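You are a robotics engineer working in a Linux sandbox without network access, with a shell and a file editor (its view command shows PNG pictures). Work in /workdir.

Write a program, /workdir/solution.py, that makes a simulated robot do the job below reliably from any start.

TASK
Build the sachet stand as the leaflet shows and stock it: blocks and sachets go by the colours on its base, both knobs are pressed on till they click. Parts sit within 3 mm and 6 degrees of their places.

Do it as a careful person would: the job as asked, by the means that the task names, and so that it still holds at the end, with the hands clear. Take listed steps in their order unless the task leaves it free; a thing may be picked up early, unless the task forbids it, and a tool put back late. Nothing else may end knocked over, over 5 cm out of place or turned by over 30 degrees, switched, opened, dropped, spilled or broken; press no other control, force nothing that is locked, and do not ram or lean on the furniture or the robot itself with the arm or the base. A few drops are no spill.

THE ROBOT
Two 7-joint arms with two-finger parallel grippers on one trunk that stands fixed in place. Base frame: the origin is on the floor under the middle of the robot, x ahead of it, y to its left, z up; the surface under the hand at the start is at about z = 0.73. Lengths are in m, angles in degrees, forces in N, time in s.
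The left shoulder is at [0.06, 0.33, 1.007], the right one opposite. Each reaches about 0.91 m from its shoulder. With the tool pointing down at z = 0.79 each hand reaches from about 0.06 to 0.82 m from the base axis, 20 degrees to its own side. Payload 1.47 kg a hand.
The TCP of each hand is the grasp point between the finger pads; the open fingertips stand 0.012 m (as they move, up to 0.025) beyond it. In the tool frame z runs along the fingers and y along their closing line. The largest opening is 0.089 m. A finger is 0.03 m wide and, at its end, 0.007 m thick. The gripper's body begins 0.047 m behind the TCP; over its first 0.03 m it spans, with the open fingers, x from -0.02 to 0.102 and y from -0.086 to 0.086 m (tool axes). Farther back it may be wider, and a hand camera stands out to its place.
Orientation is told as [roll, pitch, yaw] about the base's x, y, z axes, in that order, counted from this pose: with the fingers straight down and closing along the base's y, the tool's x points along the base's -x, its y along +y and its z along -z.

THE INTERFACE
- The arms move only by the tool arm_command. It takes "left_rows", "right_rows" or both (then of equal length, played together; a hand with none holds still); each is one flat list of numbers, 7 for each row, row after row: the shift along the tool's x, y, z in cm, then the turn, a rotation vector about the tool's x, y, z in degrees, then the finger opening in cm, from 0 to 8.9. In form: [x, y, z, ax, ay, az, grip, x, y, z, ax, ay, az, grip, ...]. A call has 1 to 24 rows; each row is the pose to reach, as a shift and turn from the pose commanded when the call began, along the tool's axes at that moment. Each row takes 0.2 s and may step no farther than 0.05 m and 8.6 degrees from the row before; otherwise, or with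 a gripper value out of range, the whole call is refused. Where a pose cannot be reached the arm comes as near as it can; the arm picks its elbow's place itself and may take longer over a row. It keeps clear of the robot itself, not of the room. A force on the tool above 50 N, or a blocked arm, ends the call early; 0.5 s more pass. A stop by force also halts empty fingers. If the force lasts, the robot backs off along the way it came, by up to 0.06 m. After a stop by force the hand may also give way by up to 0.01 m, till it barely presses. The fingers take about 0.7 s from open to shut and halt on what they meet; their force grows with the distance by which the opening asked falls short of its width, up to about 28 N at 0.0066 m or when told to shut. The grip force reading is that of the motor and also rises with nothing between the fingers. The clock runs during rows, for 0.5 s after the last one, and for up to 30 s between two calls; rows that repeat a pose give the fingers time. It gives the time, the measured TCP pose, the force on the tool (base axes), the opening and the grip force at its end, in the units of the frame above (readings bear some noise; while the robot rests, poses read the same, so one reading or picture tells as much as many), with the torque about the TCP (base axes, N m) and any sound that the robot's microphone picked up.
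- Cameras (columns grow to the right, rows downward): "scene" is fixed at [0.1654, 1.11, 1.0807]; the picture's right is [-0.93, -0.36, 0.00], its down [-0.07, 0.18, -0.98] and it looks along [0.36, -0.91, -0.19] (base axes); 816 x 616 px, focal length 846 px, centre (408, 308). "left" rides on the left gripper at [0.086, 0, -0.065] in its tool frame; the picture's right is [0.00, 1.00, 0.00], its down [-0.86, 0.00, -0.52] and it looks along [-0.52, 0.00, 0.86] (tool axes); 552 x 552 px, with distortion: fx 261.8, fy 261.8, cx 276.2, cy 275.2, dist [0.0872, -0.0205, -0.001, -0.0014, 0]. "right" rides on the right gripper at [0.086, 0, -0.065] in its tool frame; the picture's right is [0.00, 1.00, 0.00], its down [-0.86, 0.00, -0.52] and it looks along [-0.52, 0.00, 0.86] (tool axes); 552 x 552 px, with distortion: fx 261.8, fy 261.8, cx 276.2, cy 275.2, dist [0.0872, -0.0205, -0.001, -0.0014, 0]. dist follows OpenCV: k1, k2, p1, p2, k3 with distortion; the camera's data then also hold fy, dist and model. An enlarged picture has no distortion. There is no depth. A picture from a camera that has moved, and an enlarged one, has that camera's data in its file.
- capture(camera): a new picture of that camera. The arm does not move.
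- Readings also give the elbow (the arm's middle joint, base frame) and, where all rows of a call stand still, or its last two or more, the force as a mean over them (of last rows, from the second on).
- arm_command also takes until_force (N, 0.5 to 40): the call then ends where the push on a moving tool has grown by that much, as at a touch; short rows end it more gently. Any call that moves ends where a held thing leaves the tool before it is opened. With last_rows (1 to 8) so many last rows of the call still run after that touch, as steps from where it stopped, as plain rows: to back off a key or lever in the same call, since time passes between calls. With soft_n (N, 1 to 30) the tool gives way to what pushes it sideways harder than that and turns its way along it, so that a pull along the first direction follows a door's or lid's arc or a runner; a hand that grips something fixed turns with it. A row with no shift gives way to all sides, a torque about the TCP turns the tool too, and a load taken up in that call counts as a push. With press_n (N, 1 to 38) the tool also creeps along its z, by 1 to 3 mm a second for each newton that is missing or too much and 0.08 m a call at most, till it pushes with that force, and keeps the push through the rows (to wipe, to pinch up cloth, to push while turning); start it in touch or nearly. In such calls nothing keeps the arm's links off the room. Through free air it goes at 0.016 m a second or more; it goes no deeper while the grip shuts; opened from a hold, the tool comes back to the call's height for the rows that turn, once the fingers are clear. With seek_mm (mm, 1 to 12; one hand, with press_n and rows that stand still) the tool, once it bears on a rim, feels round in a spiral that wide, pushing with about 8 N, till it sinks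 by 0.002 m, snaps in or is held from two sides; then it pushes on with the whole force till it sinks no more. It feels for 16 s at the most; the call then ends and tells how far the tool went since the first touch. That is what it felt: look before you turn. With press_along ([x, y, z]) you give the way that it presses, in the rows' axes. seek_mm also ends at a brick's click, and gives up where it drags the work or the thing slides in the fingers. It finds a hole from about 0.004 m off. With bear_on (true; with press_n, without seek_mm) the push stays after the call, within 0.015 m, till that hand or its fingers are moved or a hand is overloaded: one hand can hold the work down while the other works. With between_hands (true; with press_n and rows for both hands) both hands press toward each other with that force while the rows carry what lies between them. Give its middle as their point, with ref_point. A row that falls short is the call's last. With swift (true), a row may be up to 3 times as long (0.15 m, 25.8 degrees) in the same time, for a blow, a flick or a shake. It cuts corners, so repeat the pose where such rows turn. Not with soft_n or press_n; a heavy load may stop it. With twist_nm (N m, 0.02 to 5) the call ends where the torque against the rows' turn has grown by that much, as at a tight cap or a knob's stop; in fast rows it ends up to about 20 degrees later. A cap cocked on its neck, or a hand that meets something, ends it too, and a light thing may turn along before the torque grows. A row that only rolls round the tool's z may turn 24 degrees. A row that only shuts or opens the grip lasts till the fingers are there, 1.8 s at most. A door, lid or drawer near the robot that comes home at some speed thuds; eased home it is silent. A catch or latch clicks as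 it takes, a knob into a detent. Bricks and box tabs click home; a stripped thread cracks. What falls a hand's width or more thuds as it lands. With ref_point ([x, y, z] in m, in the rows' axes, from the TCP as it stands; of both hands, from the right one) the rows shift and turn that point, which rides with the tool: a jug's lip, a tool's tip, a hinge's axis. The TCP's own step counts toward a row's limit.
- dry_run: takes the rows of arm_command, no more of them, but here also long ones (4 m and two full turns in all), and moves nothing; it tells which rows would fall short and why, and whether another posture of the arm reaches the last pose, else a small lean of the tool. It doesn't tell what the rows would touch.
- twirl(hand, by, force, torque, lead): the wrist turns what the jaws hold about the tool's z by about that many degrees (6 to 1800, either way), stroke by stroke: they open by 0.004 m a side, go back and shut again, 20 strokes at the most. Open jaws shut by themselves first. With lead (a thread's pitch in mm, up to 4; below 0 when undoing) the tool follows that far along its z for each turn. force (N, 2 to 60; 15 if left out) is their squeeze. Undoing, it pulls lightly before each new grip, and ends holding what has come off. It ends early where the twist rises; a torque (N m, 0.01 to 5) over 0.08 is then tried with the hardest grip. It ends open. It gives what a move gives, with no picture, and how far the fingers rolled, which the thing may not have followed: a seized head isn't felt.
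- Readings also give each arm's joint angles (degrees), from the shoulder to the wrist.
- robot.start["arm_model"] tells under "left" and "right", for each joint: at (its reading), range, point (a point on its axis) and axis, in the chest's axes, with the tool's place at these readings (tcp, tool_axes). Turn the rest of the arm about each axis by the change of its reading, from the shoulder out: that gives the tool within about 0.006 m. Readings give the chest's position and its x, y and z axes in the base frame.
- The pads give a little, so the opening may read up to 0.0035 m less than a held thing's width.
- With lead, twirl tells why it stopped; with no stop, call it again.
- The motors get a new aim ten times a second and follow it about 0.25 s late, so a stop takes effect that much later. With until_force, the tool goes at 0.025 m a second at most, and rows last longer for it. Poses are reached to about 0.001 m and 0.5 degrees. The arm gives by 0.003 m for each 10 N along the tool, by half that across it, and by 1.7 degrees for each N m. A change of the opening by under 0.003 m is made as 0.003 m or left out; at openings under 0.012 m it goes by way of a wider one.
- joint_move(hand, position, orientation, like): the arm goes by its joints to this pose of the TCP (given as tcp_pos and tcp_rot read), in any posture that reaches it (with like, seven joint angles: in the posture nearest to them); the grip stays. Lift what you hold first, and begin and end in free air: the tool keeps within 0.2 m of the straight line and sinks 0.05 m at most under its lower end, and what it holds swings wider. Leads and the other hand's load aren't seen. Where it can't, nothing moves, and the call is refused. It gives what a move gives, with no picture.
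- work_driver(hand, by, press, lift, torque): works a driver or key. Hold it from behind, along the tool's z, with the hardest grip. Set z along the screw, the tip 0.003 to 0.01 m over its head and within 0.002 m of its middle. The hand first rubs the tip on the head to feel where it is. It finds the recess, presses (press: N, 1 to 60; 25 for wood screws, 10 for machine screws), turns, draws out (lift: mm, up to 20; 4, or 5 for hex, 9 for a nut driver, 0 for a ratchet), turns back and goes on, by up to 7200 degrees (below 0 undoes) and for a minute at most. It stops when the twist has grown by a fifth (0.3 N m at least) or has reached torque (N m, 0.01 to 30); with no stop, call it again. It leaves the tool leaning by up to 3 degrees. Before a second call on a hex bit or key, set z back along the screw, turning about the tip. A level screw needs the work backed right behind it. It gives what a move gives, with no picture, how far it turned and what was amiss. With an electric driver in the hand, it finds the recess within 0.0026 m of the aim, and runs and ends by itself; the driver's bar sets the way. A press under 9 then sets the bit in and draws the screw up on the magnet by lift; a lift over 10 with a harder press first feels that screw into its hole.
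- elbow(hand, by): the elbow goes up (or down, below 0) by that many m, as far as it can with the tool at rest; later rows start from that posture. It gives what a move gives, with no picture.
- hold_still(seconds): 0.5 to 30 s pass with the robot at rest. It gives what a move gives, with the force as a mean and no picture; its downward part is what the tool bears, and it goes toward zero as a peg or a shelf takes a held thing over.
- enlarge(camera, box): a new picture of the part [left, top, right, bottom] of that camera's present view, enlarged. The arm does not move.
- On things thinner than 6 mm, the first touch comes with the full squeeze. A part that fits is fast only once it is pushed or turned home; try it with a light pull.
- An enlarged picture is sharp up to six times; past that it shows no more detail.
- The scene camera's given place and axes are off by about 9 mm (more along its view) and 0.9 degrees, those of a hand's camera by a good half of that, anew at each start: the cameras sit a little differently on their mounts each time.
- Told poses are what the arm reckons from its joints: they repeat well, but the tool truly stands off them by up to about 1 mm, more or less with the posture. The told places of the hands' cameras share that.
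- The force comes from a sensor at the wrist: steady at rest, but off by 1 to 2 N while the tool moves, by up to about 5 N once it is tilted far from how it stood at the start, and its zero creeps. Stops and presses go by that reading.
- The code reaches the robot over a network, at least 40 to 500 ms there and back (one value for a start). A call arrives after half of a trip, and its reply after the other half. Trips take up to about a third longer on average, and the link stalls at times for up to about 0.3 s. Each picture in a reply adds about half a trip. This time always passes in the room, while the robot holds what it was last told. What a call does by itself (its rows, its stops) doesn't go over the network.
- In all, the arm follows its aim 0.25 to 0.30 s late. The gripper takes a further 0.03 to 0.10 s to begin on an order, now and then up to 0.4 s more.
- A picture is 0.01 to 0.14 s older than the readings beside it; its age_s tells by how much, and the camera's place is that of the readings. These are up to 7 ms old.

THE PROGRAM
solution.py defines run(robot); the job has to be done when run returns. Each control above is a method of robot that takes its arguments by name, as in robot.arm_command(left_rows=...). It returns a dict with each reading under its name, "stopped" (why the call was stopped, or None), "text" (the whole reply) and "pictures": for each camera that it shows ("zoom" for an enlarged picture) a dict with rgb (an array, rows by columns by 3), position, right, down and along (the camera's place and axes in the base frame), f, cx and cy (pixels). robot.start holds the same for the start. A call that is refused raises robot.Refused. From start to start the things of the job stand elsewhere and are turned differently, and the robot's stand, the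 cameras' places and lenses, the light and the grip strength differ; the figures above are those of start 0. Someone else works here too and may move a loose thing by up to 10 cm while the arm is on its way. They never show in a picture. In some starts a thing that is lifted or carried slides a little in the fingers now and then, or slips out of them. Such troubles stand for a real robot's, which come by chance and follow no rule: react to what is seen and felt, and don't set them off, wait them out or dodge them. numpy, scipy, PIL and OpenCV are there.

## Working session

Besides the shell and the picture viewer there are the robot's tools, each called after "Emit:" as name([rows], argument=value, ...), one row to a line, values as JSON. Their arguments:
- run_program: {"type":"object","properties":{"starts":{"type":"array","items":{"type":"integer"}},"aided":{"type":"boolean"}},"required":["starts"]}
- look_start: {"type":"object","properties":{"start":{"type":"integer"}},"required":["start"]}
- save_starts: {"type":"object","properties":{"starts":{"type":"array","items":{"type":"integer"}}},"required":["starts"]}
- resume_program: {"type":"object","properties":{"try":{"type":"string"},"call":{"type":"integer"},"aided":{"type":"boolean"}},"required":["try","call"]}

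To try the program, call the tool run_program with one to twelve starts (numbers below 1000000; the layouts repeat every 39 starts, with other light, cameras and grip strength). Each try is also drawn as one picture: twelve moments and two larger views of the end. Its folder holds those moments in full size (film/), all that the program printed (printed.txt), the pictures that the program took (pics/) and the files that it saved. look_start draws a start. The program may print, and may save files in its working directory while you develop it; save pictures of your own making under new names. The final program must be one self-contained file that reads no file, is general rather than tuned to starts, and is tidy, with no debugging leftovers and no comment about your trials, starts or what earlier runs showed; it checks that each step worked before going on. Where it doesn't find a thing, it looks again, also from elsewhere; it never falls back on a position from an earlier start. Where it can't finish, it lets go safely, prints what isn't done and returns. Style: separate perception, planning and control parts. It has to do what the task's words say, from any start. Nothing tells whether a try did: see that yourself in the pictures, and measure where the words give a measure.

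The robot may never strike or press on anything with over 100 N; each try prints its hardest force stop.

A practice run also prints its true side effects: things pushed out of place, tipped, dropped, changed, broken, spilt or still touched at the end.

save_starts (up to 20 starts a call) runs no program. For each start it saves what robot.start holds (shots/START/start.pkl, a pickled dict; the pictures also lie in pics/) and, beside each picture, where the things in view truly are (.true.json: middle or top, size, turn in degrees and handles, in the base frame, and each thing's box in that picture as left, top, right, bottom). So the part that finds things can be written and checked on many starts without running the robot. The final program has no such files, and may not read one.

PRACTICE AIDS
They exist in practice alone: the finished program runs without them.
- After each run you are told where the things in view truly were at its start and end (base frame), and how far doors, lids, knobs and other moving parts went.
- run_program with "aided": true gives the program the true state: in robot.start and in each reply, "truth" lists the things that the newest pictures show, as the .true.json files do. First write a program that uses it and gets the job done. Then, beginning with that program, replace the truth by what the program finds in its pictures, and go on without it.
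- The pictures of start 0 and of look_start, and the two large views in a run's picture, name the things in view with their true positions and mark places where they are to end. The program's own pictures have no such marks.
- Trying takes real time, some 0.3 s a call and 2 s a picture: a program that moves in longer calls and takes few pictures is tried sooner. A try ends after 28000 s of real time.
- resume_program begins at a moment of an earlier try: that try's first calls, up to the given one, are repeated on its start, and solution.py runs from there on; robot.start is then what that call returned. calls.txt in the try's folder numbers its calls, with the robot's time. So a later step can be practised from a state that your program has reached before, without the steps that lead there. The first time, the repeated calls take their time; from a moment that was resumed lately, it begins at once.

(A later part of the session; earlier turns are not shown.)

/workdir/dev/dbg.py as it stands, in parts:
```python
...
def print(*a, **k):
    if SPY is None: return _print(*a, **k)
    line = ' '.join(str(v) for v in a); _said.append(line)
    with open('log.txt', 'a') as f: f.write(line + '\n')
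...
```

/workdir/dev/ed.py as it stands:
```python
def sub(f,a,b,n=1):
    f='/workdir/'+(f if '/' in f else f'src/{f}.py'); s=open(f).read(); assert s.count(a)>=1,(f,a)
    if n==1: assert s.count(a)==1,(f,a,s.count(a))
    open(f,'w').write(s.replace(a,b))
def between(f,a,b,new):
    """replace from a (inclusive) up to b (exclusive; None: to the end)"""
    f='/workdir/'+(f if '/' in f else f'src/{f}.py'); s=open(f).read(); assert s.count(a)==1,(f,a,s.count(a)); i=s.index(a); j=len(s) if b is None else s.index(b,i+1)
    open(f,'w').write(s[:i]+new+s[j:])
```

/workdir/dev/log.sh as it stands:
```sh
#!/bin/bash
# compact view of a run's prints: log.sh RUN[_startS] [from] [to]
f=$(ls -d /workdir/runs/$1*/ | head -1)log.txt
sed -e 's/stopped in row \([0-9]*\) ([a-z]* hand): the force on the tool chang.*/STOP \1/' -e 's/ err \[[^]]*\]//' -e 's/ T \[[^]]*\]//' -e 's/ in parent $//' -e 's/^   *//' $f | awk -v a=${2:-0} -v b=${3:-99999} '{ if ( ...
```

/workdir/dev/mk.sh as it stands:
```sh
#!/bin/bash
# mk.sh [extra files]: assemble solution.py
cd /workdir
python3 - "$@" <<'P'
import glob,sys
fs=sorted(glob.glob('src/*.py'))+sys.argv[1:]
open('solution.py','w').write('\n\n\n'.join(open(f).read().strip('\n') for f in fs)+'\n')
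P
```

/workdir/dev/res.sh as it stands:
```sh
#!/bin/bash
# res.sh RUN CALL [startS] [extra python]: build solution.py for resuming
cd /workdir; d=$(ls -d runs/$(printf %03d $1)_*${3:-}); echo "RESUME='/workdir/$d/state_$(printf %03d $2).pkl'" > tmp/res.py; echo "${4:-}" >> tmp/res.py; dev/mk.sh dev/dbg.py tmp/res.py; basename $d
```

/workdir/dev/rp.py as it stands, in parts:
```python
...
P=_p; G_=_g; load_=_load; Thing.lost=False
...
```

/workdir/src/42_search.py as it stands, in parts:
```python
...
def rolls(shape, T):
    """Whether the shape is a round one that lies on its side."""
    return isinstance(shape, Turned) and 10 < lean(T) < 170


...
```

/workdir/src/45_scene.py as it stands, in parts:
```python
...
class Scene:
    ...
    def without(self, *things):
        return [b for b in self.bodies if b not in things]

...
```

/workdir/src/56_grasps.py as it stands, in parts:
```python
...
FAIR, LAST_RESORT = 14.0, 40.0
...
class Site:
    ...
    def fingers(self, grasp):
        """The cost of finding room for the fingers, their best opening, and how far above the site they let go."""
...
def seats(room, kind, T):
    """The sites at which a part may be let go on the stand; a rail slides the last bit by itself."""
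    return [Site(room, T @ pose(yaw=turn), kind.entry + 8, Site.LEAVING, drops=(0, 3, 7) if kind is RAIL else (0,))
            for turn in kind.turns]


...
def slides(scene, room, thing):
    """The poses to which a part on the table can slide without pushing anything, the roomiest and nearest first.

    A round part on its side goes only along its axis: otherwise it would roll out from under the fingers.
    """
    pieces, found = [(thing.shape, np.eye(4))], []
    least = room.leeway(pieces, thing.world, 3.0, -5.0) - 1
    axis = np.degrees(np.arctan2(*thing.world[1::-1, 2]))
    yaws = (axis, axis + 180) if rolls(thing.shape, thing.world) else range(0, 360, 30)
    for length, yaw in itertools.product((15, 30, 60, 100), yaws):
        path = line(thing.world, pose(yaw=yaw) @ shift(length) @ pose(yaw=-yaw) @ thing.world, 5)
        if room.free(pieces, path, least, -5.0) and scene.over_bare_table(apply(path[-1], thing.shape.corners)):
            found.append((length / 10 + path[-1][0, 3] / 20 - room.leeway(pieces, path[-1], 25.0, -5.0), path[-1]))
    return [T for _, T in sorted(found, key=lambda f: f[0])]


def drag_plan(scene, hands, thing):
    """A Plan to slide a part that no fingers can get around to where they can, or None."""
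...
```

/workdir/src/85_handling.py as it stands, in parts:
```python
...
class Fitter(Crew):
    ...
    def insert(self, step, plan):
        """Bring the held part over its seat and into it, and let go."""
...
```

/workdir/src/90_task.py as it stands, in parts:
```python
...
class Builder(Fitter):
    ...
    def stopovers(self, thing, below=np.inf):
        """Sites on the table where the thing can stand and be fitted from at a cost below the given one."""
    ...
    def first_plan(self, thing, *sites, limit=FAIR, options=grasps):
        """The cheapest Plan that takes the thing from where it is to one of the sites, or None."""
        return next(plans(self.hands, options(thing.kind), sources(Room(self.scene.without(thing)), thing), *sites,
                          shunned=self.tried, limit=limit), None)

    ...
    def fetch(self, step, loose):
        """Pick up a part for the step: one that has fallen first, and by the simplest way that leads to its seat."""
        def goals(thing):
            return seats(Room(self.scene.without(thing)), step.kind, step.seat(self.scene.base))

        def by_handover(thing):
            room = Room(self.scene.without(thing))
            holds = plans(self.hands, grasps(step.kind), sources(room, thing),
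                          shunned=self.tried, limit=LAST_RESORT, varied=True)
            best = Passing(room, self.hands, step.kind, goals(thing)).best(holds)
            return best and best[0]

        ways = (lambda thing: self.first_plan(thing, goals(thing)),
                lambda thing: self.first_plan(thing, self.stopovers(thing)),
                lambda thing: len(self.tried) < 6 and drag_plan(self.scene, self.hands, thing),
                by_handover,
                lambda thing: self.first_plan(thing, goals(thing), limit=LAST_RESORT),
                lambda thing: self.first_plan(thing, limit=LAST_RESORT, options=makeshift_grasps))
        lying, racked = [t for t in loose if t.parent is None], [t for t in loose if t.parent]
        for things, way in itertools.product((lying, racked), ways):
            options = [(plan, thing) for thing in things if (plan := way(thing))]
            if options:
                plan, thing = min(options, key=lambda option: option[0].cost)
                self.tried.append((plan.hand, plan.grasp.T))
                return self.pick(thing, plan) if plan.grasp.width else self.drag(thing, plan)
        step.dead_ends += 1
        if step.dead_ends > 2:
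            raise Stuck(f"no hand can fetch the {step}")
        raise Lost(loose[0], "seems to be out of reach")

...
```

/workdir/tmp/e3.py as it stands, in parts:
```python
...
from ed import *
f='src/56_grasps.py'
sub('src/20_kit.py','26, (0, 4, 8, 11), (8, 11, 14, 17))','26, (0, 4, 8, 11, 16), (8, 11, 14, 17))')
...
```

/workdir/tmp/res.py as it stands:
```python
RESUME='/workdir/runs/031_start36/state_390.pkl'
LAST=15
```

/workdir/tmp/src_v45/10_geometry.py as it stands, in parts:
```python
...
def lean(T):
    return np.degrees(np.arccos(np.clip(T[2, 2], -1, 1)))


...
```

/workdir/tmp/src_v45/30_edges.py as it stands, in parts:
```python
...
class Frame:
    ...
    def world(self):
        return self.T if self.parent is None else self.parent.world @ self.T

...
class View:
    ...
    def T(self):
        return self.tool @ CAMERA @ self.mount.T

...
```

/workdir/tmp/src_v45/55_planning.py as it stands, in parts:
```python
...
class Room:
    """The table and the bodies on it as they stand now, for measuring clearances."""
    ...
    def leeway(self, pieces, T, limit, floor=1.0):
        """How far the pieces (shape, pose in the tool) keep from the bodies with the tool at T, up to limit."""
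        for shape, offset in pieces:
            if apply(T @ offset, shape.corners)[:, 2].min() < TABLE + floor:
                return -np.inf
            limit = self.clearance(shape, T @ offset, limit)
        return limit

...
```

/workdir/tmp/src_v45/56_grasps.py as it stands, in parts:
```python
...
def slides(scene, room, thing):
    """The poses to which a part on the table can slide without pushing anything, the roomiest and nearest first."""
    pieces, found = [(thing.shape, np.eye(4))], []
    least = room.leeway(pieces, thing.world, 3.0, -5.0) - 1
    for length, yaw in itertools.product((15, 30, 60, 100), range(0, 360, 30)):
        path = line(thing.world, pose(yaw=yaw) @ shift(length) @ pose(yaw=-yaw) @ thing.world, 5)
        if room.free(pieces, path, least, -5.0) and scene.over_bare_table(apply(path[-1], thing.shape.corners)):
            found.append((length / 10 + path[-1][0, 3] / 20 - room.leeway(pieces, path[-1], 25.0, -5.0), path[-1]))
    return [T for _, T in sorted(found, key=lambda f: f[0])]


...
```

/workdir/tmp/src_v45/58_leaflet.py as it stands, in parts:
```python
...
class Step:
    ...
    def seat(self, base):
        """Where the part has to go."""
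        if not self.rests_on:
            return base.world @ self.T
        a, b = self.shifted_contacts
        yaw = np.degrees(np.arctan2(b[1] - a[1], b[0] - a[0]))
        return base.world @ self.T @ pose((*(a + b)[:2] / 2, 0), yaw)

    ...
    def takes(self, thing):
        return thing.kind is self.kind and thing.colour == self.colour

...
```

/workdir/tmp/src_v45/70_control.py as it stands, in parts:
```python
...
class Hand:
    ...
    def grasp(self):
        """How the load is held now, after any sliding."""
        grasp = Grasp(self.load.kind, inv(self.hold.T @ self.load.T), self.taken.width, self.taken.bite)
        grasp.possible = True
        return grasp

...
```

```bash
cd /workdir; ls runs/045_start96/ | grep state | tr '\n' ' '; cat dev/dbg.py | head -120
```

```text
state_031.pkl state_039.pkl state_054.pkl state_061.pkl state_076.pkl state_083.pkl state_098.pkl state_1029.pkl state_1039.pkl state_1043.pkl state_106.pkl state_1062.pkl state_1069.pkl state_1087.pkl state_1095.pkl state_1106.pkl state_1121.pkl state_125.pkl state_132.pkl state_148.pkl state_156.pkl state_172.pkl state_180.pkl state_196.pkl state_204.pkl state_220.pkl state_227.pkl state_242.pkl state_249.pkl state_264.pkl state_274.pkl state_290.pkl state_297.pkl state_312.pkl state_319.pkl state_337.pkl state_344.pkl state_363.pkl state_370.pkl state_390.pkl state_397.pkl state_415.pkl state_423.pkl state_434.pkl state_435.pkl state_453.pkl state_463.pkl state_481.pkl state_485.pkl state_617.pkl state_627.pkl state_760.pkl state_766.pkl state_900.pkl state_902.pkl import pickle, time as _time, traceback, io, os
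np.set_printoptions(suppress=True, linewidth=200, precision=2)
import builtins
_print, _said = builtins.print, []
def print(*a, **k):
    if SPY is None: return _print(*a, **k)
    line = ' '.join(str(v) for v in a); _said.append(line)
    with open('log.txt', 'a') as f: f.write(line + '\n')
_KIT = {k.name: k for k in (BASE, PLATE_RACK, SACHET_RACK, BLOCK, SACHET, BOARD, RAIL, BAR, KNOB, SIGN)}
class _Spy:
    truth = None
    def __init__(s, robot): s.r, s.n, s.start, s.Refused, s.t, s.wait = robot, 0, robot.start, robot.Refused, 0, 0
    def __getattr__(s, name):
        def call(**kw):
            t = _time.time()
            try: r = getattr(s.r, name)(**kw)
            except s.Refused as e:
                print('REFUSED', name, e)
                if name == 'joint_move': print('      from', next(h for h in BUILDER.hands if h.side == kw['hand']).joints, 'to', np.array(kw['like']), kw['hand'], np.array(kw['position']), 'tools', [h.T[:3, 3] for h in BUILDER.hands])
                raise
            s.truth = r.get('truth') or s.truth; s.n += 1; s.wait += _time.time() - t; s.t = r.get('time', s.t)
            for k, p in r.get('pictures', {}).items(): p['file'] = '%03d_%s' % (s.n, k)
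            odd = {k: v for k, v in r.items() if not k.startswith(('left_', 'right_', 'chest', 'text', 'pictures', 'time', 'stopped', 'truth')) and 'allow' not in k}
            if name in ('arm_command', 'joint_move') and (odd or r.get('stopped') or 'until_force' in kw):
                side = kw.get('hand') or ('left' if 'left_rows' in kw else 'right')
                print('   #%d %.0fs %s' % (s.n, s.t, side[0]), 1000 * np.array(r[side + '_tcp_pos']), 'F', r[side + '_wrist_force'], 'w', r[side + '_grip_width'], (r.get('stopped') or '').replace('stopped in row', 'STOP').replace('the force on the tool changed', '')[:(8 if 'was asked' in (r.get('stopped') or '') else 90)], str(odd)[:200] if odd else '')
            return r
        return call
class _P(pickle.Pickler):
    def persistent_id(s, o):
        if isinstance(o, Kind): return ('kind', o.name)
        if isinstance(o, Shape):
            for k in _KIT.values():
                if k.shape is o: return ('shape', k.name)
            if hasattr(o, 'args'): return ('grip', o.args)
        if isinstance(o, Grasp) and 0: pass
        if isinstance(o, _Spy): return ('robot', 0)
        if isinstance(o, type) and o.__module__ == View.__module__: return ('class', o.__name__)
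class _U(pickle.Unpickler):
    robot = None
    def persistent_load(s, i):
        return {'kind': lambda n: _KIT[n], 'shape': lambda n: _KIT[n].shape, 'grip': lambda a: gripper_shape(*a), 'robot': lambda n: s.robot, 'class': lambda n: globals()[n]}[i[0]](i[1])
_gs = gripper_shape
def gripper_shape(*a, **k):
    s = _gs(*a, **k)
    if not k: s.args = a
    return s
_vi = View.__init__
def _view_init(s, picture, *a, **k):
    _vi(s, picture, *a, **k); s.file = picture.get('file')
View.__init__ = _view_init
View.__getstate__ = lambda s: {k: v for k, v in s.__dict__.items() if k not in ('rgb', 'tone', 'layers')}
Hand.__getstate__ = lambda s: {k: v for k, v in s.__dict__.items() if k != 'readings'}
def _dump(name, o):
    with open(name, 'wb') as f: _P(f).dump(o)
def _load(name, robot=None):
    u = _U(open(name, 'rb')); u.robot = robot; return u.load()
def _views(views, folder):
    calls = [int(l.split()[0]) for l in open(folder + '/calls.txt') if l.split()[-1] in ('enlarge', 'capture')]
    files = dict(zip(calls[::-1], sorted((f for f in os.listdir(folder + '/pics') if f.endswith('png')), key=lambda f: -int(f.split('_')[0]))))
    for v in views:
        v.rgb = np.ascontiguousarray(cv2.imread(f'{folder}/pics/' + files[int(v.file.split('_')[0])])[..., ::-1]); v.tone = cv2.GaussianBlur(np.log(v.rgb.astype(np.float32) + 14), (0, 0), 0.8)
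SPY = None
Thing.missed_at = (); Step.releases = 0; Hand.off_middle = []
def _p(T): return '(%.1f %.1f %.1f | %.1f %.1f %.1f)' % tuple(untwist(T))
def HOLD0(thing): return next(h.taken.pinch for h in BUILDER.hands if h.load is thing)
def _trace_scene(name):
    f = getattr(Scene, name)
    def g(s, views, *a, **k):
        if SPY is None: return f(s, views, *a, **k)
        if name == 'locate' and a[0].kind is SACHET_RACK: return f(s, views, *a, **k)
        tag = 'fit_%03d_%s' % (SPY.n, name); os.makedirs('fits', exist_ok=True)
        _dump(f'fits/{tag}.pkl', (s, views, a, k)); t = _time.time()
        if name == 'finds': pickle.dump(SPY.truth, open(f'fits/truth_{SPY.n:03d}.pkl', 'wb'))
        r = f(s, views, *a, **k)
        print('  ', tag, '%.1fs' % (_time.time() - t), ' '.join('%s:%d/%.2f' % (str(b).replace(' ', '_'), b.seen, b.support) for b in s.things if b.sought and b.seen and name != 'finds'), ['%d %s %s' % (e, u, _p(T)) for e, u, T in sorted(r, key=lambda f: -f[0])[:2]] if name == 'finds' else r if name != 'identify' else (a, r and _p(r.T))[1])
        if name == 'gauge': print('      hold', _p(inv(HOLD0(a[0])) @ a[0].parent.T), 'drift', _p(a[0].parent.parent.T))
        if name == 'finds' and SPY.truth: print('      truth', [(t['name'], np.round(1000 * np.array(t['centre']), 1).tolist(), {k: v for k, v in t.items() if k not in ('name', 'centre', 'box', 'size')}) for t in SPY.truth if 'centre' in t and np.linalg.norm(1000 * np.array(t['centre']) - a[0].middle) < 25], 'middle', a[0].middle)
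        if name in ('locate', 'inspect'): th = a[name == 'inspect']; print('      at', _p(th.world), 'in parent', _p(th.T) if th.parent else '')
        if name == 'calibrate': print('      mounts', [_p(m.T) for m in dict.fromkeys(v.mount for v in views)], 'base', _p(s.base.T), 'play', np.abs([untwist(v.drift.T) for v in views]).max(0))
        return r
    setattr(Scene, name, g)
for _n in ('identify', 'calibrate', 'locate', 'measure', 'inspect', 'finds', 'gauge'): _trace_scene(_n)
_measure = Builder.measure
def _m(s, hand, step, *a, **k):
    seat = _measure(s, hand, step, *a, **k)
    print('      miss', _p(inv(seat) @ hand.load.world), 'hold', _p(inv(hand.taken.pinch) @ hand.hold.T), 'drift', _p(hand.drift.T), _p(hand.partner.drift.T), 'base', _p(s.scene.base.T)); return seat
Builder.measure = _m
_lower = Builder.lower
def _l(s, hand, seat, *a):
    h = _lower(s, hand, seat, *a); print('      low', _p(inv(seat) @ hand.load.world)); return h
Builder.lower = _l
def _g(g): return 'w%d bite %.0f at (%.0f %.0f %.0f) z(%.2f %.2f %.2f)' % (g.width, g.bite, *g.T[:3, 3], *g.T[:3, 2])
_adv = Builder.advance
LAST = 99
def _a(s, step):
    if s.steps.index(step) > LAST: raise Stuck('enough')
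    step.n = getattr(step, 'n', 0) + 1
    if step.n > 24: raise Stuck('too long')
    _dump('state_%03d.pkl' % SPY.n, s); s._t = _time.time(); s._step = step; _adv(s, step)
Builder.advance = _a
_pick = Builder.pick
def _pk(s, thing, p):
    print('== #%d %.0fs' % (SPY.n, SPY.t), thing, p.hand.side, 'tilt %d' % round(180 - lean(p.sites[0].T @ p.grasp.T)), _g(p.grasp), 'open %.0f cost %.1f sites %d (%.1fs)' % (p.sites[0].fingers(p.grasp)[1], p.cost, len(p.sites), _time.time() - s._t))
    _pick(s, thing, p); k = s.steps.index(s._step)
    if k in DROPS and k not in _dropped and s._step.takes(thing): _dropped.add(k); _drop(s, p.hand, k)
Builder.pick = _pk
DROPS, _dropped = (), set()
def _drop(s, hand, k):
    """practice only: let the part fall on its way"""
    r = np.random.default_rng(int(1e4 * abs(s.scene.base.T[0, 3])) % 100000 + k)
    room = Room(s.scene.without(hand.load))
    p = next(plans([hand], [hand.grasp], seats(room, s._step.kind, s._step.seat(s.scene.base)), limit=40), None)
    path = p and s.way(hand, hover(hand, p.sites[0]))
    if not path: return
    poses = [hand.aim]
    for T in path: poses += line(poses[-1], T, 35)
    n = min(len(poses), int(r.integers(2, 7)))
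    hand.move(*poses[1:n])
    rows = []
```

```bash
cd /workdir; dev/res.sh 45 453 start96 "LAST=99"; sed -n 120,200p dev/dbg.py | cut -c1-220
```

```text
045_start96
    rows = []
    for T in (poses[n:n + 2] + [poses[-1]] * 2)[:2]:
        v = untwist(inv(hand.aim) @ T); rows += [*(v[:3] / 10), *v[3:], min(88.8, hand.width + 30) / 10]
    print('   DROP at', _p(hand.load.world))
    hand.note(hand.robot.arm_command(**{hand.side + '_rows': [float(v) for v in rows]})); hand.aim = hand.T
    hand.opening = min(88.8, hand.width)
    raise Lost(hand.let_go(), 'was dropped for practice')
def _note(name, text):
    f = getattr(Builder, name)
    def g(s, *a):
        print('-- #%d %.0fs' % (SPY.n, SPY.t), name, text(*a), '(%.1fs)' % (_time.time() - s._t)); return f(s, *a)
    setattr(Builder, name, g)
_note('insert', lambda step, p: '%s tilt %d open/drop %s cost %.1f' % (p.hand.side, round(180 - lean(p.sites[0].T @ p.grasp.T)), p.sites[0].fingers(p.grasp)[1:], p.cost))
_note('hand_over', lambda h, g, T: '%s gives %s, taken %s at %s' % (h.side, _g(h.grasp), _g(g), _p(T)))
_note('set_down', lambda p: _p(p.sites[0].T))
_note('put_away', lambda h: h.side)
_rb = Builder.right_boards
def _rbs(s, hand, step):
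    print('      tenons', np.array(step.shifted_contacts)[:, 0] - step.contacts[:, 0]); return _rb(s, hand, step)
Builder.right_boards = _rbs
_note('drag', lambda t, p: '%s %s tilt %d by %s cost %.1f' % (t, p.hand.side, round(180 - lean(p.sites[0].T @ p.grasp.T)), p.sites[1].T[:3, 3] - p.sites[0].T[:3, 3], p.cost))
_note('search', lambda t: '%s from %s' % (t, t.middle))
_grip = Hand.grip
def _gr(s, opening):
    _grip(s, opening)
    if SPY and not opening: print('   #%d shut w %.1f f %s F' % (SPY.n, s.width, s.read('grasp_force')), s.read('wrist_force'))
Hand.grip = _gr
_init = Builder.__init__
def _bi(s, robot):
    global BUILDER
    BUILDER = s; _init(s, robot)
Builder.__init__ = _bi
BUILDER = None
_run = run
def run(robot):
    global SPY, BUILDER
    SPY = _Spy(robot); t = _time.time()
    try:
        if RESUME:
            BUILDER = b = _load(RESUME, SPY); _dropped.update(range(sum(s.done for s in b.steps) + (not REDROP))); SPY.n = int(RESUME[-7:-4]); readings = dict(robot.start)
            for h in b.hands: h.readings = readings
            if 'left_tcp_pos' not in readings: b.hands[0].note(robot.hold_still(seconds=0.5)); SPY.n += 1
            b.build(); b.stand_clear()
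        else: _run(SPY)
    except Exception:
        [print(l) for l in traceback.format_exc().splitlines()]
        if BUILDER: _dump('state_%03d.pkl' % SPY.n, BUILDER)
    print('END calls', SPY.n, 'sim', SPY.t, 'real %.0f waiting %.0f' % (_time.time() - t, SPY.wait))
    _print('; '.join(l[:110] for l in _said if not l.startswith((' ', '==', '--', 'fitted', 'Traceback')))[-900:], '| fitted', sum(l.startswith('fitted') for l in _said))
RESUME, REDROP = None, False
```

Emit:
resume_program(try="045_start96", call=453)

```text
start 96: the program ran to its end; ended at 1864 s after 660 calls; force stops 0; side effects: st knob1 on the floor; picture: runs/046_start96/film.png
truly, at the start (base frame, m): stand base middle [0.571, 0.048, 0.738], turned -87.0 degrees; end board middle [0.527, 0.272, 0.816], turned 0.0 degrees; side rail middle [0.595, 0.348, 0.755], turned 0.0 degrees; end board middle [0.663, 0.272, 0.816], turned 0.0 degrees; side rail middle [0.595, 0.31, 0.755], turned 0.0 degrees; top bar middle [0.437, 0.129, 0.736], turned 86.0 degrees; drinks sign middle [0.595, 0.234, 0.758], turned 0.0 degrees; sachet block middle [0.757, -0.162, 0.748], turned 175.0 degrees; lime sachet middle [0.58, -0.235, 0.775], turned -90.0 degrees; lime sachet middle [0.682, -0.235, 0.775], turned -90.0 degrees; sachet block middle [0.464, -0.148, 0.748], turned -156.0 degrees; cherry sachet middle [0.509, -0.235, 0.775], turned -90.0 degrees; cherry sachet middle [0.611, -0.235, 0.775], turned -90.0 degrees; sachet block middle [0.584, -0.136, 0.748], turned -20.0 degrees; plum sachet middle [0.543, -0.235, 0.775], turned -90.0 degrees; plum sachet middle [0.645, -0.235, 0.775], turned -90.0 degrees
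truly, at the end (base frame, m): stand base middle [0.571, 0.048, 0.738], turned -87.0 degrees; end board middle [0.576, -0.056, 0.817], turned 3.0 degrees; side rail middle [0.529, 0.047, 0.766], turned -87.0 degrees; end board middle [0.566, 0.153, 0.817], turned 3.0 degrees; side rail middle [0.613, 0.051, 0.766], turned -87.0 degrees; top bar middle [0.571, 0.049, 0.877], turned 93.0 degrees; drinks sign middle [0.595, 0.234, 0.758], turned 0.0 degrees; sachet block middle [0.569, 0.114, 0.759], turned -177.0 degrees; lime sachet middle [0.569, 0.099, 0.786], turned -177.0 degrees; lime sachet middle [0.568, 0.127, 0.786], turned -177.0 degrees; sachet block middle [0.571, 0.049, 0.759], turned -177.0 degrees; cherry sachet middle [0.572, 0.034, 0.786], turned 3.0 degrees; cherry sachet middle [0.571, 0.063, 0.786], turned 3.0 degrees; sachet block middle [0.575, -0.018, 0.759], turned 3.0 degrees; plum sachet middle [0.576, -0.033, 0.786], turned 3.0 degrees; plum sachet middle [0.575, -0.006, 0.786], turned 3.0 degrees
the knob slipped out of the fingers; <run_path>.Stuck: the knob is not to be found; END calls 1113 sim 1863.3 real 968 waiting 537 | fitted 0
```

```bash
cd /workdir; dev/log.sh 046_start96 0 700 | cut -c1-200 | head -60
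```

```text
-- #453 0s drag knob left tilt 30 by [-79.8  -60.27   0.  ] cost 10.8 (18.0s)
fit_457_locate 0.0s knob:48/0.94 True
at (833.0 21.0 743.0 | 30.2 -86.3 30.2)
fit_459_locate 0.0s knob:9/1.00 False
at (833.0 21.0 743.0 | 30.2 -86.3 30.2)
#460 732s l [823.9  15.1 783.6] F [-0.8, 0.0, -0.1] w 0.0 STOP 17  
#462 737s l [743.3 -45.3 782.1] F [-0.8, 0.2, -0.4] w 0.0  
-- #463 738s search knob from [744.97 -45.86 743.  ] (0.0s)
fit_484_finds 13.0s  ['145 False (827.2 14.9 745.3 | 117.1 47.0 -92.7)', '123 False (827.3 14.2 746.4 | 117.8 41.4 -91.2)']
fit_501_finds 12.1s  ['261 True (827.8 15.1 748.2 | 69.7 -90.8 5.1)', '149 False (827.7 14.4 745.6 | 120.1 41.7 -89.7)']
-- #501 792s drag knob right tilt 45 by [-74.96 -66.19   0.  ] cost 9.1 (13.5s)
fit_503_locate 0.0s knob:68/0.90 True
at (827.1 15.7 748.2 | 41.2 -108.6 26.5)
fit_505_locate 0.0s knob:12/0.67 False
at (827.1 15.7 748.2 | 41.2 -108.6 26.5)
#506 826s r [817.2   2.8 786. ] F [0.0, 0.0, 1.0] w 0.0 STOP 17  
#508 831s r [741.3 -63.1 784. ] F [0.0, 0.1, -0.2] w 0.0  
-- #509 832s search knob from [744.99 -56.79 743.88] (0.0s)
fit_529_finds 11.1s  ['129 False (827.2 14.9 745.7 | 116.9 46.6 -91.6)']
fit_546_finds 10.5s  ['131 False (827.1 14.1 745.3 | 116.5 41.1 -92.8)']
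fit_565_finds 9.7s  []
fit_582_finds 10.2s  []
fit_599_finds 9.0s  []
fit_620_finds 10.0s  []
fit_637_finds 9.5s  []
-- #637 1010s drag knob right tilt 45 by [-76.54 -64.36   0.  ] cost 8.8 (13.3s)
fit_642_locate 0.0s knob:43/0.86 True
at (828.5 17.6 745.3 | 39.0 -96.8 31.4)
fit_644_locate 0.0s knob:14/0.57 False
at (828.5 17.6 745.3 | 39.0 -96.8 31.4)
#645 1051s r [817.6   3.7 786.8] F [-0.4, -0.1, 1.4] w 0.0 STOP 16  
#647 1057s r [740.8 -60.5 784.8] F [-0.9, 0.0, 0.2] w 0.0  
-- #648 1058s search knob from [744.63 -53.88 743.01] (0.0s)
fit_668_finds 9.9s  ['127 False (827.3 14.5 746.6 | 118.6 42.5 -89.7)', '117 False (827.0 15.3 746.3 | 118.8 48.2 -91.0)']
fit_685_finds 10.9s  ['120 False (826.9 14.0 745.2 | 115.3 40.7 -94.0)']
```

View /workdir/runs/046_start96/film.png

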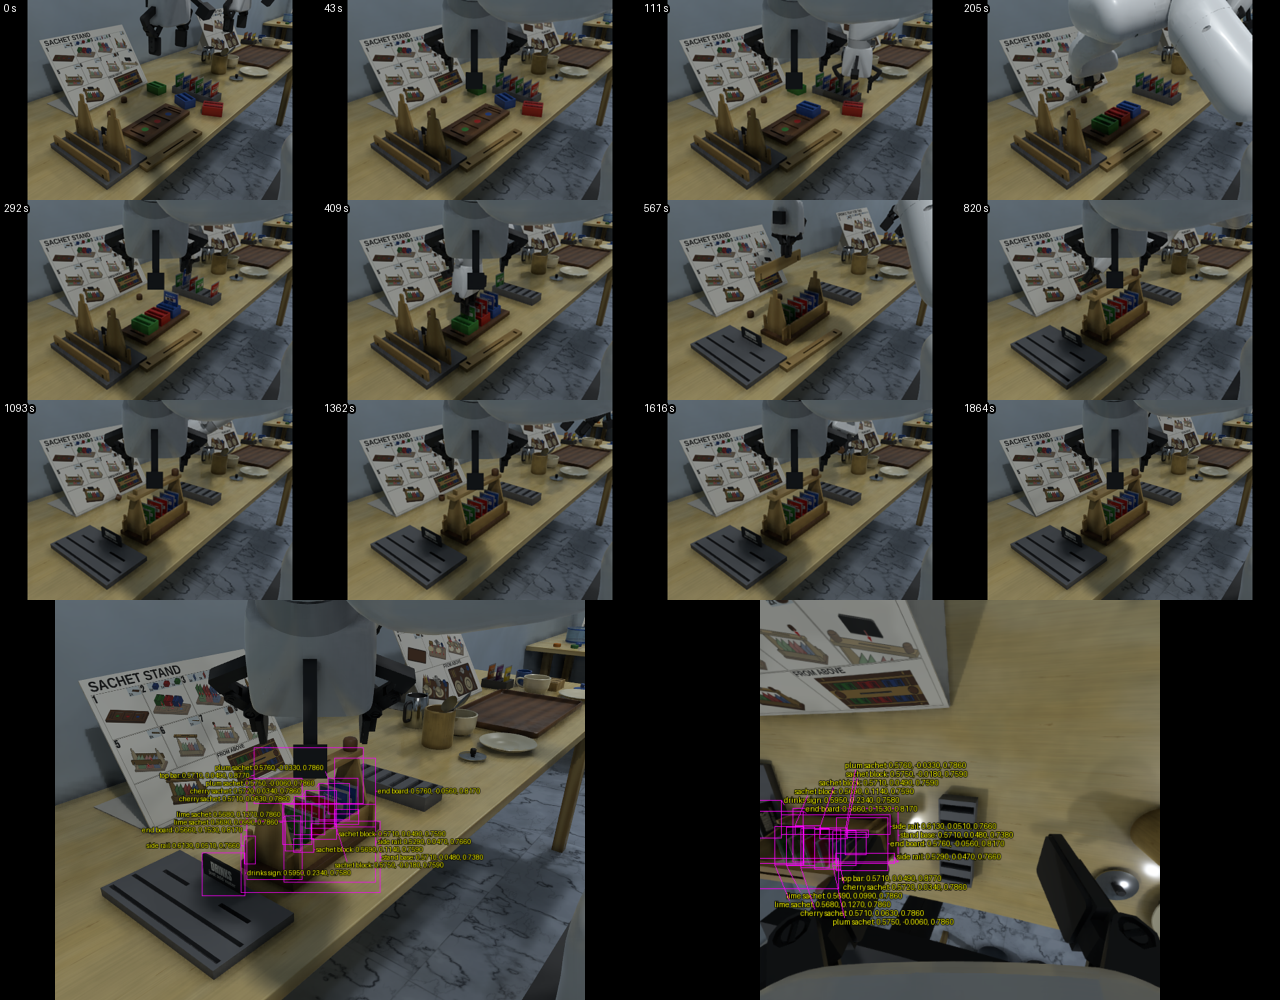

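```bash
cd /workdir; dev/log.sh 046_start96 700 2000 | cut -c1-200 | grep -v "finds.*\[\]" | head -70; ls runs/046_start96/pics | grep png | head -30 | tr '\n' ' '
```

```text
fit_721_finds 10.7s  ['36 False (599.8 49.2 774.4 | -1.6 97.9 1.9)', '21 False (602.8 -22.4 772.2 | -102.1 50.4 -86.5)']
fit_758_finds 9.5s  ['14 True (834.0 3.0 745.5 | -93.4 53.0 89.4)', '11 True (823.1 17.0 745.9 | 19.7 93.3 -18.1)']
-- #775 1235s drag knob right tilt 45 by [-75.62 -65.44   0.  ] cost 8.9 (13.9s)
fit_780_locate 0.0s knob:62/0.87 True
at (829.0 17.5 746.6 | 39.6 -99.6 30.3)
fit_782_locate 0.0s knob:16/0.50 False
at (829.0 17.5 746.6 | 39.6 -99.6 30.3)
#783 1277s r [818.8   4.2 787. ] F [-0.5, 0.0, 1.2] w 0.0 STOP 17  
#785 1283s r [742.2 -60.7 785.4] F [-0.3, 0.4, 0.0] w 0.0  
-- #786 1284s search knob from [746.02 -54.85 743.84] (0.0s)
fit_806_finds 10.2s  ['253 True (835.2 20.6 742.8 | 103.1 37.2 -105.1)', '198 True (835.1 21.8 742.0 | 103.0 39.8 -102.6)']
-- #806 1303s drag knob left tilt 30 by [-76.88 -63.95   0.  ] cost 11.7 (13.7s)
fit_810_locate 0.0s knob:48/0.92 True
at (834.3 22.7 743.0 | 32.8 -85.6 32.8)
fit_812_locate 0.0s knob:5/1.00 False
at (834.3 22.7 743.0 | 32.8 -85.6 32.8)
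#813 1346s l [825.8  14.6 783.7] F [-0.7, 0.1, 0.4] w 0.0 STOP 18  
#815 1352s l [748.8 -48.8 781.8] F [-0.2, 0.1, -0.4] w 0.0  
-- #816 1353s search knob from [749.59 -48.27 743.  ] (0.0s)
fit_837_finds 10.2s  ['61 False (809.6 -0.0 752.2 | 126.4 120.1 5.1)']
fit_854_finds 9.9s  ['60 False (809.7 0.2 752.4 | 43.8 170.0 -6.6)', '59 False (809.6 0.2 752.1 | -0.2 175.2 -7.5)']
fit_873_finds 8.6s  ['37 False (618.6 -106.4 777.7 | -8.9 -76.3 -143.3)']
fit_890_finds 10.3s  ['19 False (598.3 102.6 762.1 | -12.1 92.0 10.0)']
== #949 1557s knob right tilt 47 w26 bite 14 at (-5 -3 -13) z(0.61 0.35 0.71) open 44 cost 6.2 sites 1 (15.2s)
fit_954_locate 0.0s knob:52/0.96 True
at (809.3 -0.5 752.2 | 125.4 121.2 5.1)
fit_956_locate 0.0s knob:48/1.00 True
at (809.1 -0.3 752.2 | 125.2 121.4 5.1)
#957 1597s r [804.1  -5.1 763.2] F [-1.3, -0.1, 0.1] w 0.0435  
#958 shut w 25.6 f 27.6 F [-0.6  0.1  0.2]
#959 1600s r [803.7  -4.8 783.6] F [-0.4, 0.3, 0.3] w 0.0256  
-- #959 1600s hand_over right gives w26 bite 14 at (-5 -3 -13) z(0.61 0.35 0.71), taken w26 bite 14 at (3 -5 30) z(0.04 -0.08 -1.00) at (429.3 -7.0 1023.1 | -69.3 17.7 37.2) (10.5s)
fit_969_gauge 0.5s knob:202/0.98 True
hold (-0.0 0.3 1.0 | 1.3 -3.0 1.1) drift (1.4 0.2 0.4 | -0.0 0.0 -0.0)
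fit_972_gauge 0.5s knob:202/0.95 True
hold (-0.5 0.4 0.8 | 1.0 -2.7 0.8) drift (1.7 -0.3 0.5 | -0.0 0.0 -0.0)
#973 1632s l [ 430.8   20.3 1037.1] F [-1.4, 1.8, -0.2] w 0.0397  
#974 shut w 25.9 f 27.6 F [-0.4  2.6  0. ]
-- #978 1641s insert left tilt 5 open/drop (38, 0) cost 0.4 (0.1s)
#979 1643s l [ 477.    63.5 1009.9] F [-1.0, 0.5, 0.4] w 0.0 STOP 4 (left hand): the held thing left the tool; the commanded pose is now the measured o {'heard': 'thud'}
the knob slipped out of the fingers
-- #979 1643s search knob from [475.3   50.06 993.82] (0.0s)
#980 1645s l [ 550.4   66.3 1012.7] F [0.4, -0.1, 0.4] w 0.0  {'heard': 'thud, thud'}
Traceback (most recent call last):
File "solution.py", line 2873, in run
b.build(); b.stand_clear()
~~~~~~~^^
File "solution.py", line 2689, in build
self.carry_out(step)
~~~~~~~~~~~~~~^^^^^^
File "solution.py", line 2676, in carry_out
self.advance(step)
~~~~~~~~~~~~^^^^^^
File "solution.py", line 2811, in _a
_dump('state_%03d.pkl' % SPY.n, s); s._t = _time.time(); s._step = step; _adv(s, step)
~~~~^^^^^^^^^
File "solution.py", line 2660, in advance
self.search(lost)
~~~~~~~~~~~^^^^^^
File "solution.py", line 2841, in g
print('-- #%d %.0fs' % (SPY.n, SPY.t), name, text(*a), '(%.1fs)' % (_time.time() - s._t)); return f(s, *a)
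~^^^^^^^
File "solution.py", line 2282, in search
raise Stuck(f"the {thing} is not to be found")
<run_path>.Stuck: the knob is not to be found
END calls 1113 sim 1863.3 real 968 waiting 537
1001_left.png 1002_zoom.png 1004_left.png 1005_zoom.png 1010_zoom.png 1012_zoom.png 1023_zoom.png 1025_zoom.png 1026_zoom.png 1028_zoom.png 1029_zoom.png 1039_left.png 1040_zoom.png 1042_left.png 1043_zoom.png 1045_left.png 1046_zoom.png 1050_left.png 1051_zoom.png 1053_left.png 1054_zoom.png 1059_right.png 1060_zoom.png 1062_right.png 1063_zoom.png 1065_right.png 1066_zoom.png 1070_right.png 1071_zoom.png 1073_right.png 
```

```bash
cd /workdir; cat > tmp/e.py <<'EOF'
import sys
sys.path.insert(0, 'dev')
from ed import sub
sub('56_grasps', '''    """The poses to which a part on the table can slide without pushing anything, the roomiest and nearest first.

    A round part on its side goes only along its axis: otherwise it would roll out from under the fingers.
    """
    pieces, found = [(thing.shape, np.eye(4))], []
    least = room.leeway(pieces, thing.world, 3.0, -5.0) - 1
    axis = np.degrees(np.arctan2(*thing.world[1::-1, 2]))
    yaws = (axis, axis + 180) if rolls(thing.shape, thing.world) else range(0, 360, 30)
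    for length, yaw in itertools.product((15, 30, 60, 100), yaws):
''', '''    """The poses to which a part on the table can slide without pushing anything, the roomiest and nearest first."""
    pieces, found = [(thing.shape, np.eye(4))], []
    least = room.leeway(pieces, thing.world, 3.0, -5.0) - 1
    for length, yaw in itertools.product((15, 30, 60, 100), range(0, 360, 30)):
''')
EOF
./py tmp/e.py; sed -n 1,40p dev/rp.py; cat py
```

```text
"""replay tools: from rp import *; sc,views,a,k=fitcase('011_start0',84)"""
from tools import *
exec(compile(open('/workdir/dev/dbg.py').read(),'dbg','exec'),globals())
P=_p; G_=_g; load_=_load; Thing.lost=False
def _recover(s,views,thing):
    r=s.finds(views,thing)
    if r: s.restore(thing,max(r,key=lambda f:f[0])[2])
    return bool(r)
Scene.recover=_recover
def rundir(r):
    r=str(r); return (glob.glob(f'/workdir/runs/{r}') or glob.glob(f'/workdir/runs/{int(r):03d}_*'))[0]
def fitcase(run,n,which=0):
    d=rundir(run); f=sorted(glob.glob(f'{d}/fits/fit_{n:03d}_*.pkl'))[which]
    sc,views,a,k=_load(f); _views(views,d); return sc,views,a,k,f.split('_')[-1][:-4]
def report(sc): return ' '.join('%s:%d/%.2f' % (str(b).replace(' ', '_'), b.seen, b.support) for b in sc.things if b.sought and b.seen)
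if __name__=='__main__':
    ims=[]
    for n in sys.argv[2:]:
        sc,views,a,k,name=fitcase(sys.argv[1],int(n)); r=getattr(sc,name)(views,*a,**k); print(name,r,report(sc))
        ims+=[overlay(v,sc.bodies,gain=1.3) for v in views]
    sheet(ims,min(3,len(ims)) if len(ims)!=4 else 2)
#!/bin/bash
cd /workdir; PYTHONPATH=/workdir/dev:$PYTHONPATH exec python3 "$@"
```

```bash
cd /workdir; cat > tmp/t1.py <<'EOF'
from rp import *
import time
for run,n in (('045_start96',453),('045_start96',481),('046_start96',501),('046_start96',806)):
    b=load_(f'/workdir/runs/{run}/state_{n:03d}.pkl')
    # joints from the last reading are not in the state: use easy posture
    step=next(s for s in b.steps if not s.done)
    thing=next(t for t in b.scene.things if step.takes(t) and t.parent is not b.scene.base)
    print(run,n,P(thing.world), [P(x.T) for x in b.scene.scenery])
    room=Room(b.scene.without(thing))
    goals=seats(room,step.kind,step.seat(b.scene.base))
    for lim in (FAIR,LAST_RESORT):
        t=time.time()
        for name,sites,opt in (('direct',[goals],grasps),('stop',[b.stopovers(thing)],grasps),('any',[],grasps),('makeshift',[],makeshift_grasps)):
            p=b.first_plan(thing,*sites,limit=lim,options=opt)
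            print('   ',lim,name,p and (p.hand.side,round(p.cost,1),round(180-lean(p.sites[0].T@p.grasp.T)),G_(p.grasp)),'%.1fs'%(time.time()-t))
EOF
./py tmp/t1.py
```

```text
045_start96 453 (834.3 19.2 743.0 | 29.0 -86.6 29.0) ['(842.8 58.9 730.0 | 0.0 0.0 4.0)']
    14.0 direct None 12.9s
    14.0 stop None 13.7s
    14.0 any None 14.5s
    14.0 makeshift None 16.4s
    40.0 direct None 11.6s
    40.0 stop None 12.5s
    40.0 any None 13.2s
    40.0 makeshift None 15.1s
045_start96 481 (827.7 27.7 743.0 | 29.7 -86.4 29.7) ['(842.8 58.9 730.0 | 0.0 0.0 4.0)']
    14.0 direct None 11.5s
    14.0 stop None 12.5s
    14.0 any None 13.2s
    14.0 makeshift ('right', np.float64(13.8), 62, 'w26 bite 8 at (17 -8 23) z(-0.47 0.34 -0.81)') 15.1s
    40.0 direct None 12.2s
    40.0 stop None 13.2s
    40.0 any None 13.9s
    40.0 makeshift ('right', np.float64(13.8), 62, 'w26 bite 8 at (17 -8 23) z(-0.47 0.34 -0.81)') 15.8s
046_start96 501 (827.8 15.1 748.2 | 41.1 -108.6 26.5) ['(842.8 58.9 730.0 | 0.0 0.0 4.0)']
    14.0 direct None 11.6s
    14.0 stop None 12.0s
    14.0 any None 12.5s
    14.0 makeshift ('right', np.float64(9.2), 55, 'w26 bite 8 at (21 -4 17) z(-0.85 0.17 -0.49)') 13.5s
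    40.0 direct None 11.3s
    40.0 stop None 11.7s
    40.0 any None 12.1s
    40.0 makeshift ('right', np.float64(9.2), 55, 'w26 bite 8 at (21 -4 17) z(-0.85 0.17 -0.49)') 13.1s
046_start96 806 (835.2 20.6 743.0 | 31.1 -86.0 31.1) ['(842.8 58.9 730.0 | 0.0 0.0 4.0)']
    14.0 direct None 11.3s
    14.0 stop None 12.0s
    14.0 any None 12.5s
    14.0 makeshift None 14.1s
    40.0 direct None 11.1s
    40.0 stop None 11.9s
    40.0 any None 12.4s
    40.0 makeshift None 14.1s
```

```bash
cd /workdir; cat > tmp/e.py <<'EOF'
import sys
sys.path.insert(0, 'dev')
from ed import sub
sub('90_task', '''        ways = (lambda thing: self.first_plan(thing, goals(thing)),
                lambda thing: self.first_plan(thing, self.stopovers(thing)),
                lambda thing: len(self.tried) < 6 and drag_plan(self.scene, self.hands, thing),
                by_handover,
                lambda thing: self.first_plan(thing, goals(thing), limit=LAST_RESORT),
                lambda thing: self.first_plan(thing, limit=LAST_RESORT, options=makeshift_grasps))
''', '''        def by_dragging(thing):
            return len(self.tried) < 6 and drag_plan(self.scene, self.hands, thing)

        ways = (lambda thing: self.first_plan(thing, goals(thing)),
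                lambda thing: self.first_plan(thing, self.stopovers(thing)),
                lambda thing: not rolls(thing.shape, thing.world) and by_dragging(thing),
                by_handover,
                lambda thing: self.first_plan(thing, goals(thing), limit=LAST_RESORT),
                lambda thing: self.first_plan(thing, limit=LAST_RESORT, options=makeshift_grasps),
                lambda thing: rolls(thing.shape, thing.world) and by_dragging(thing))
''')
EOF
./py tmp/e.py; dev/res.sh 45 453 start96 "LAST=99"
```

```text
045_start96
```

Emit:
resume_program(try="045_start96", call=453)

```text
start 96: the program ran to its end; ended at 979 s after 138 calls; force stops 0; side effects: none; picture: runs/047_start96/film.png
truly, at the start (base frame, m): stand base middle [0.571, 0.048, 0.738], turned -87.0 degrees; end board middle [0.527, 0.272, 0.816], turned 0.0 degrees; side rail middle [0.595, 0.348, 0.755], turned 0.0 degrees; end board middle [0.663, 0.272, 0.816], turned 0.0 degrees; side rail middle [0.595, 0.31, 0.755], turned 0.0 degrees; top bar middle [0.437, 0.129, 0.736], turned 86.0 degrees; drinks sign middle [0.595, 0.234, 0.758], turned 0.0 degrees; sachet block middle [0.757, -0.162, 0.748], turned 175.0 degrees; lime sachet middle [0.58, -0.235, 0.775], turned -90.0 degrees; lime sachet middle [0.682, -0.235, 0.775], turned -90.0 degrees; sachet block middle [0.464, -0.148, 0.748], turned -156.0 degrees; cherry sachet middle [0.509, -0.235, 0.775], turned -90.0 degrees; cherry sachet middle [0.611, -0.235, 0.775], turned -90.0 degrees; sachet block middle [0.584, -0.136, 0.748], turned -20.0 degrees; plum sachet middle [0.543, -0.235, 0.775], turned -90.0 degrees; plum sachet middle [0.645, -0.235, 0.775], turned -90.0 degrees
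truly, at the end (base frame, m): stand base middle [0.571, 0.048, 0.738], turned -87.0 degrees; end board middle [0.576, -0.056, 0.817], turned 3.0 degrees; side rail middle [0.529, 0.047, 0.766], turned -87.0 degrees; end board middle [0.567, 0.154, 0.817], turned 3.0 degrees; side rail middle [0.613, 0.05, 0.766], turned -87.0 degrees; top bar middle [0.571, 0.048, 0.877], turned 93.0 degrees; drinks sign middle [0.571, 0.048, 0.898], turned -87.0 degrees; sachet block middle [0.569, 0.114, 0.759], turned -177.0 degrees; lime sachet middle [0.569, 0.099, 0.786], turned -177.0 degrees; lime sachet middle [0.568, 0.127, 0.786], turned -177.0 degrees; sachet block middle [0.571, 0.049, 0.759], turned -177.0 degrees; cherry sachet middle [0.572, 0.034, 0.786], turned 3.0 degrees; cherry sachet middle [0.571, 0.063, 0.786], turned 3.0 degrees; sachet block middle [0.575, -0.018, 0.759], turned 3.0 degrees; plum sachet middle [0.576, -0.033, 0.786], turned 3.0 degrees; plum sachet middle [0.575, -0.006, 0.786], turned 3.0 degrees
END calls 591 sim 979.1 real 263 waiting 145 | fitted 2
```

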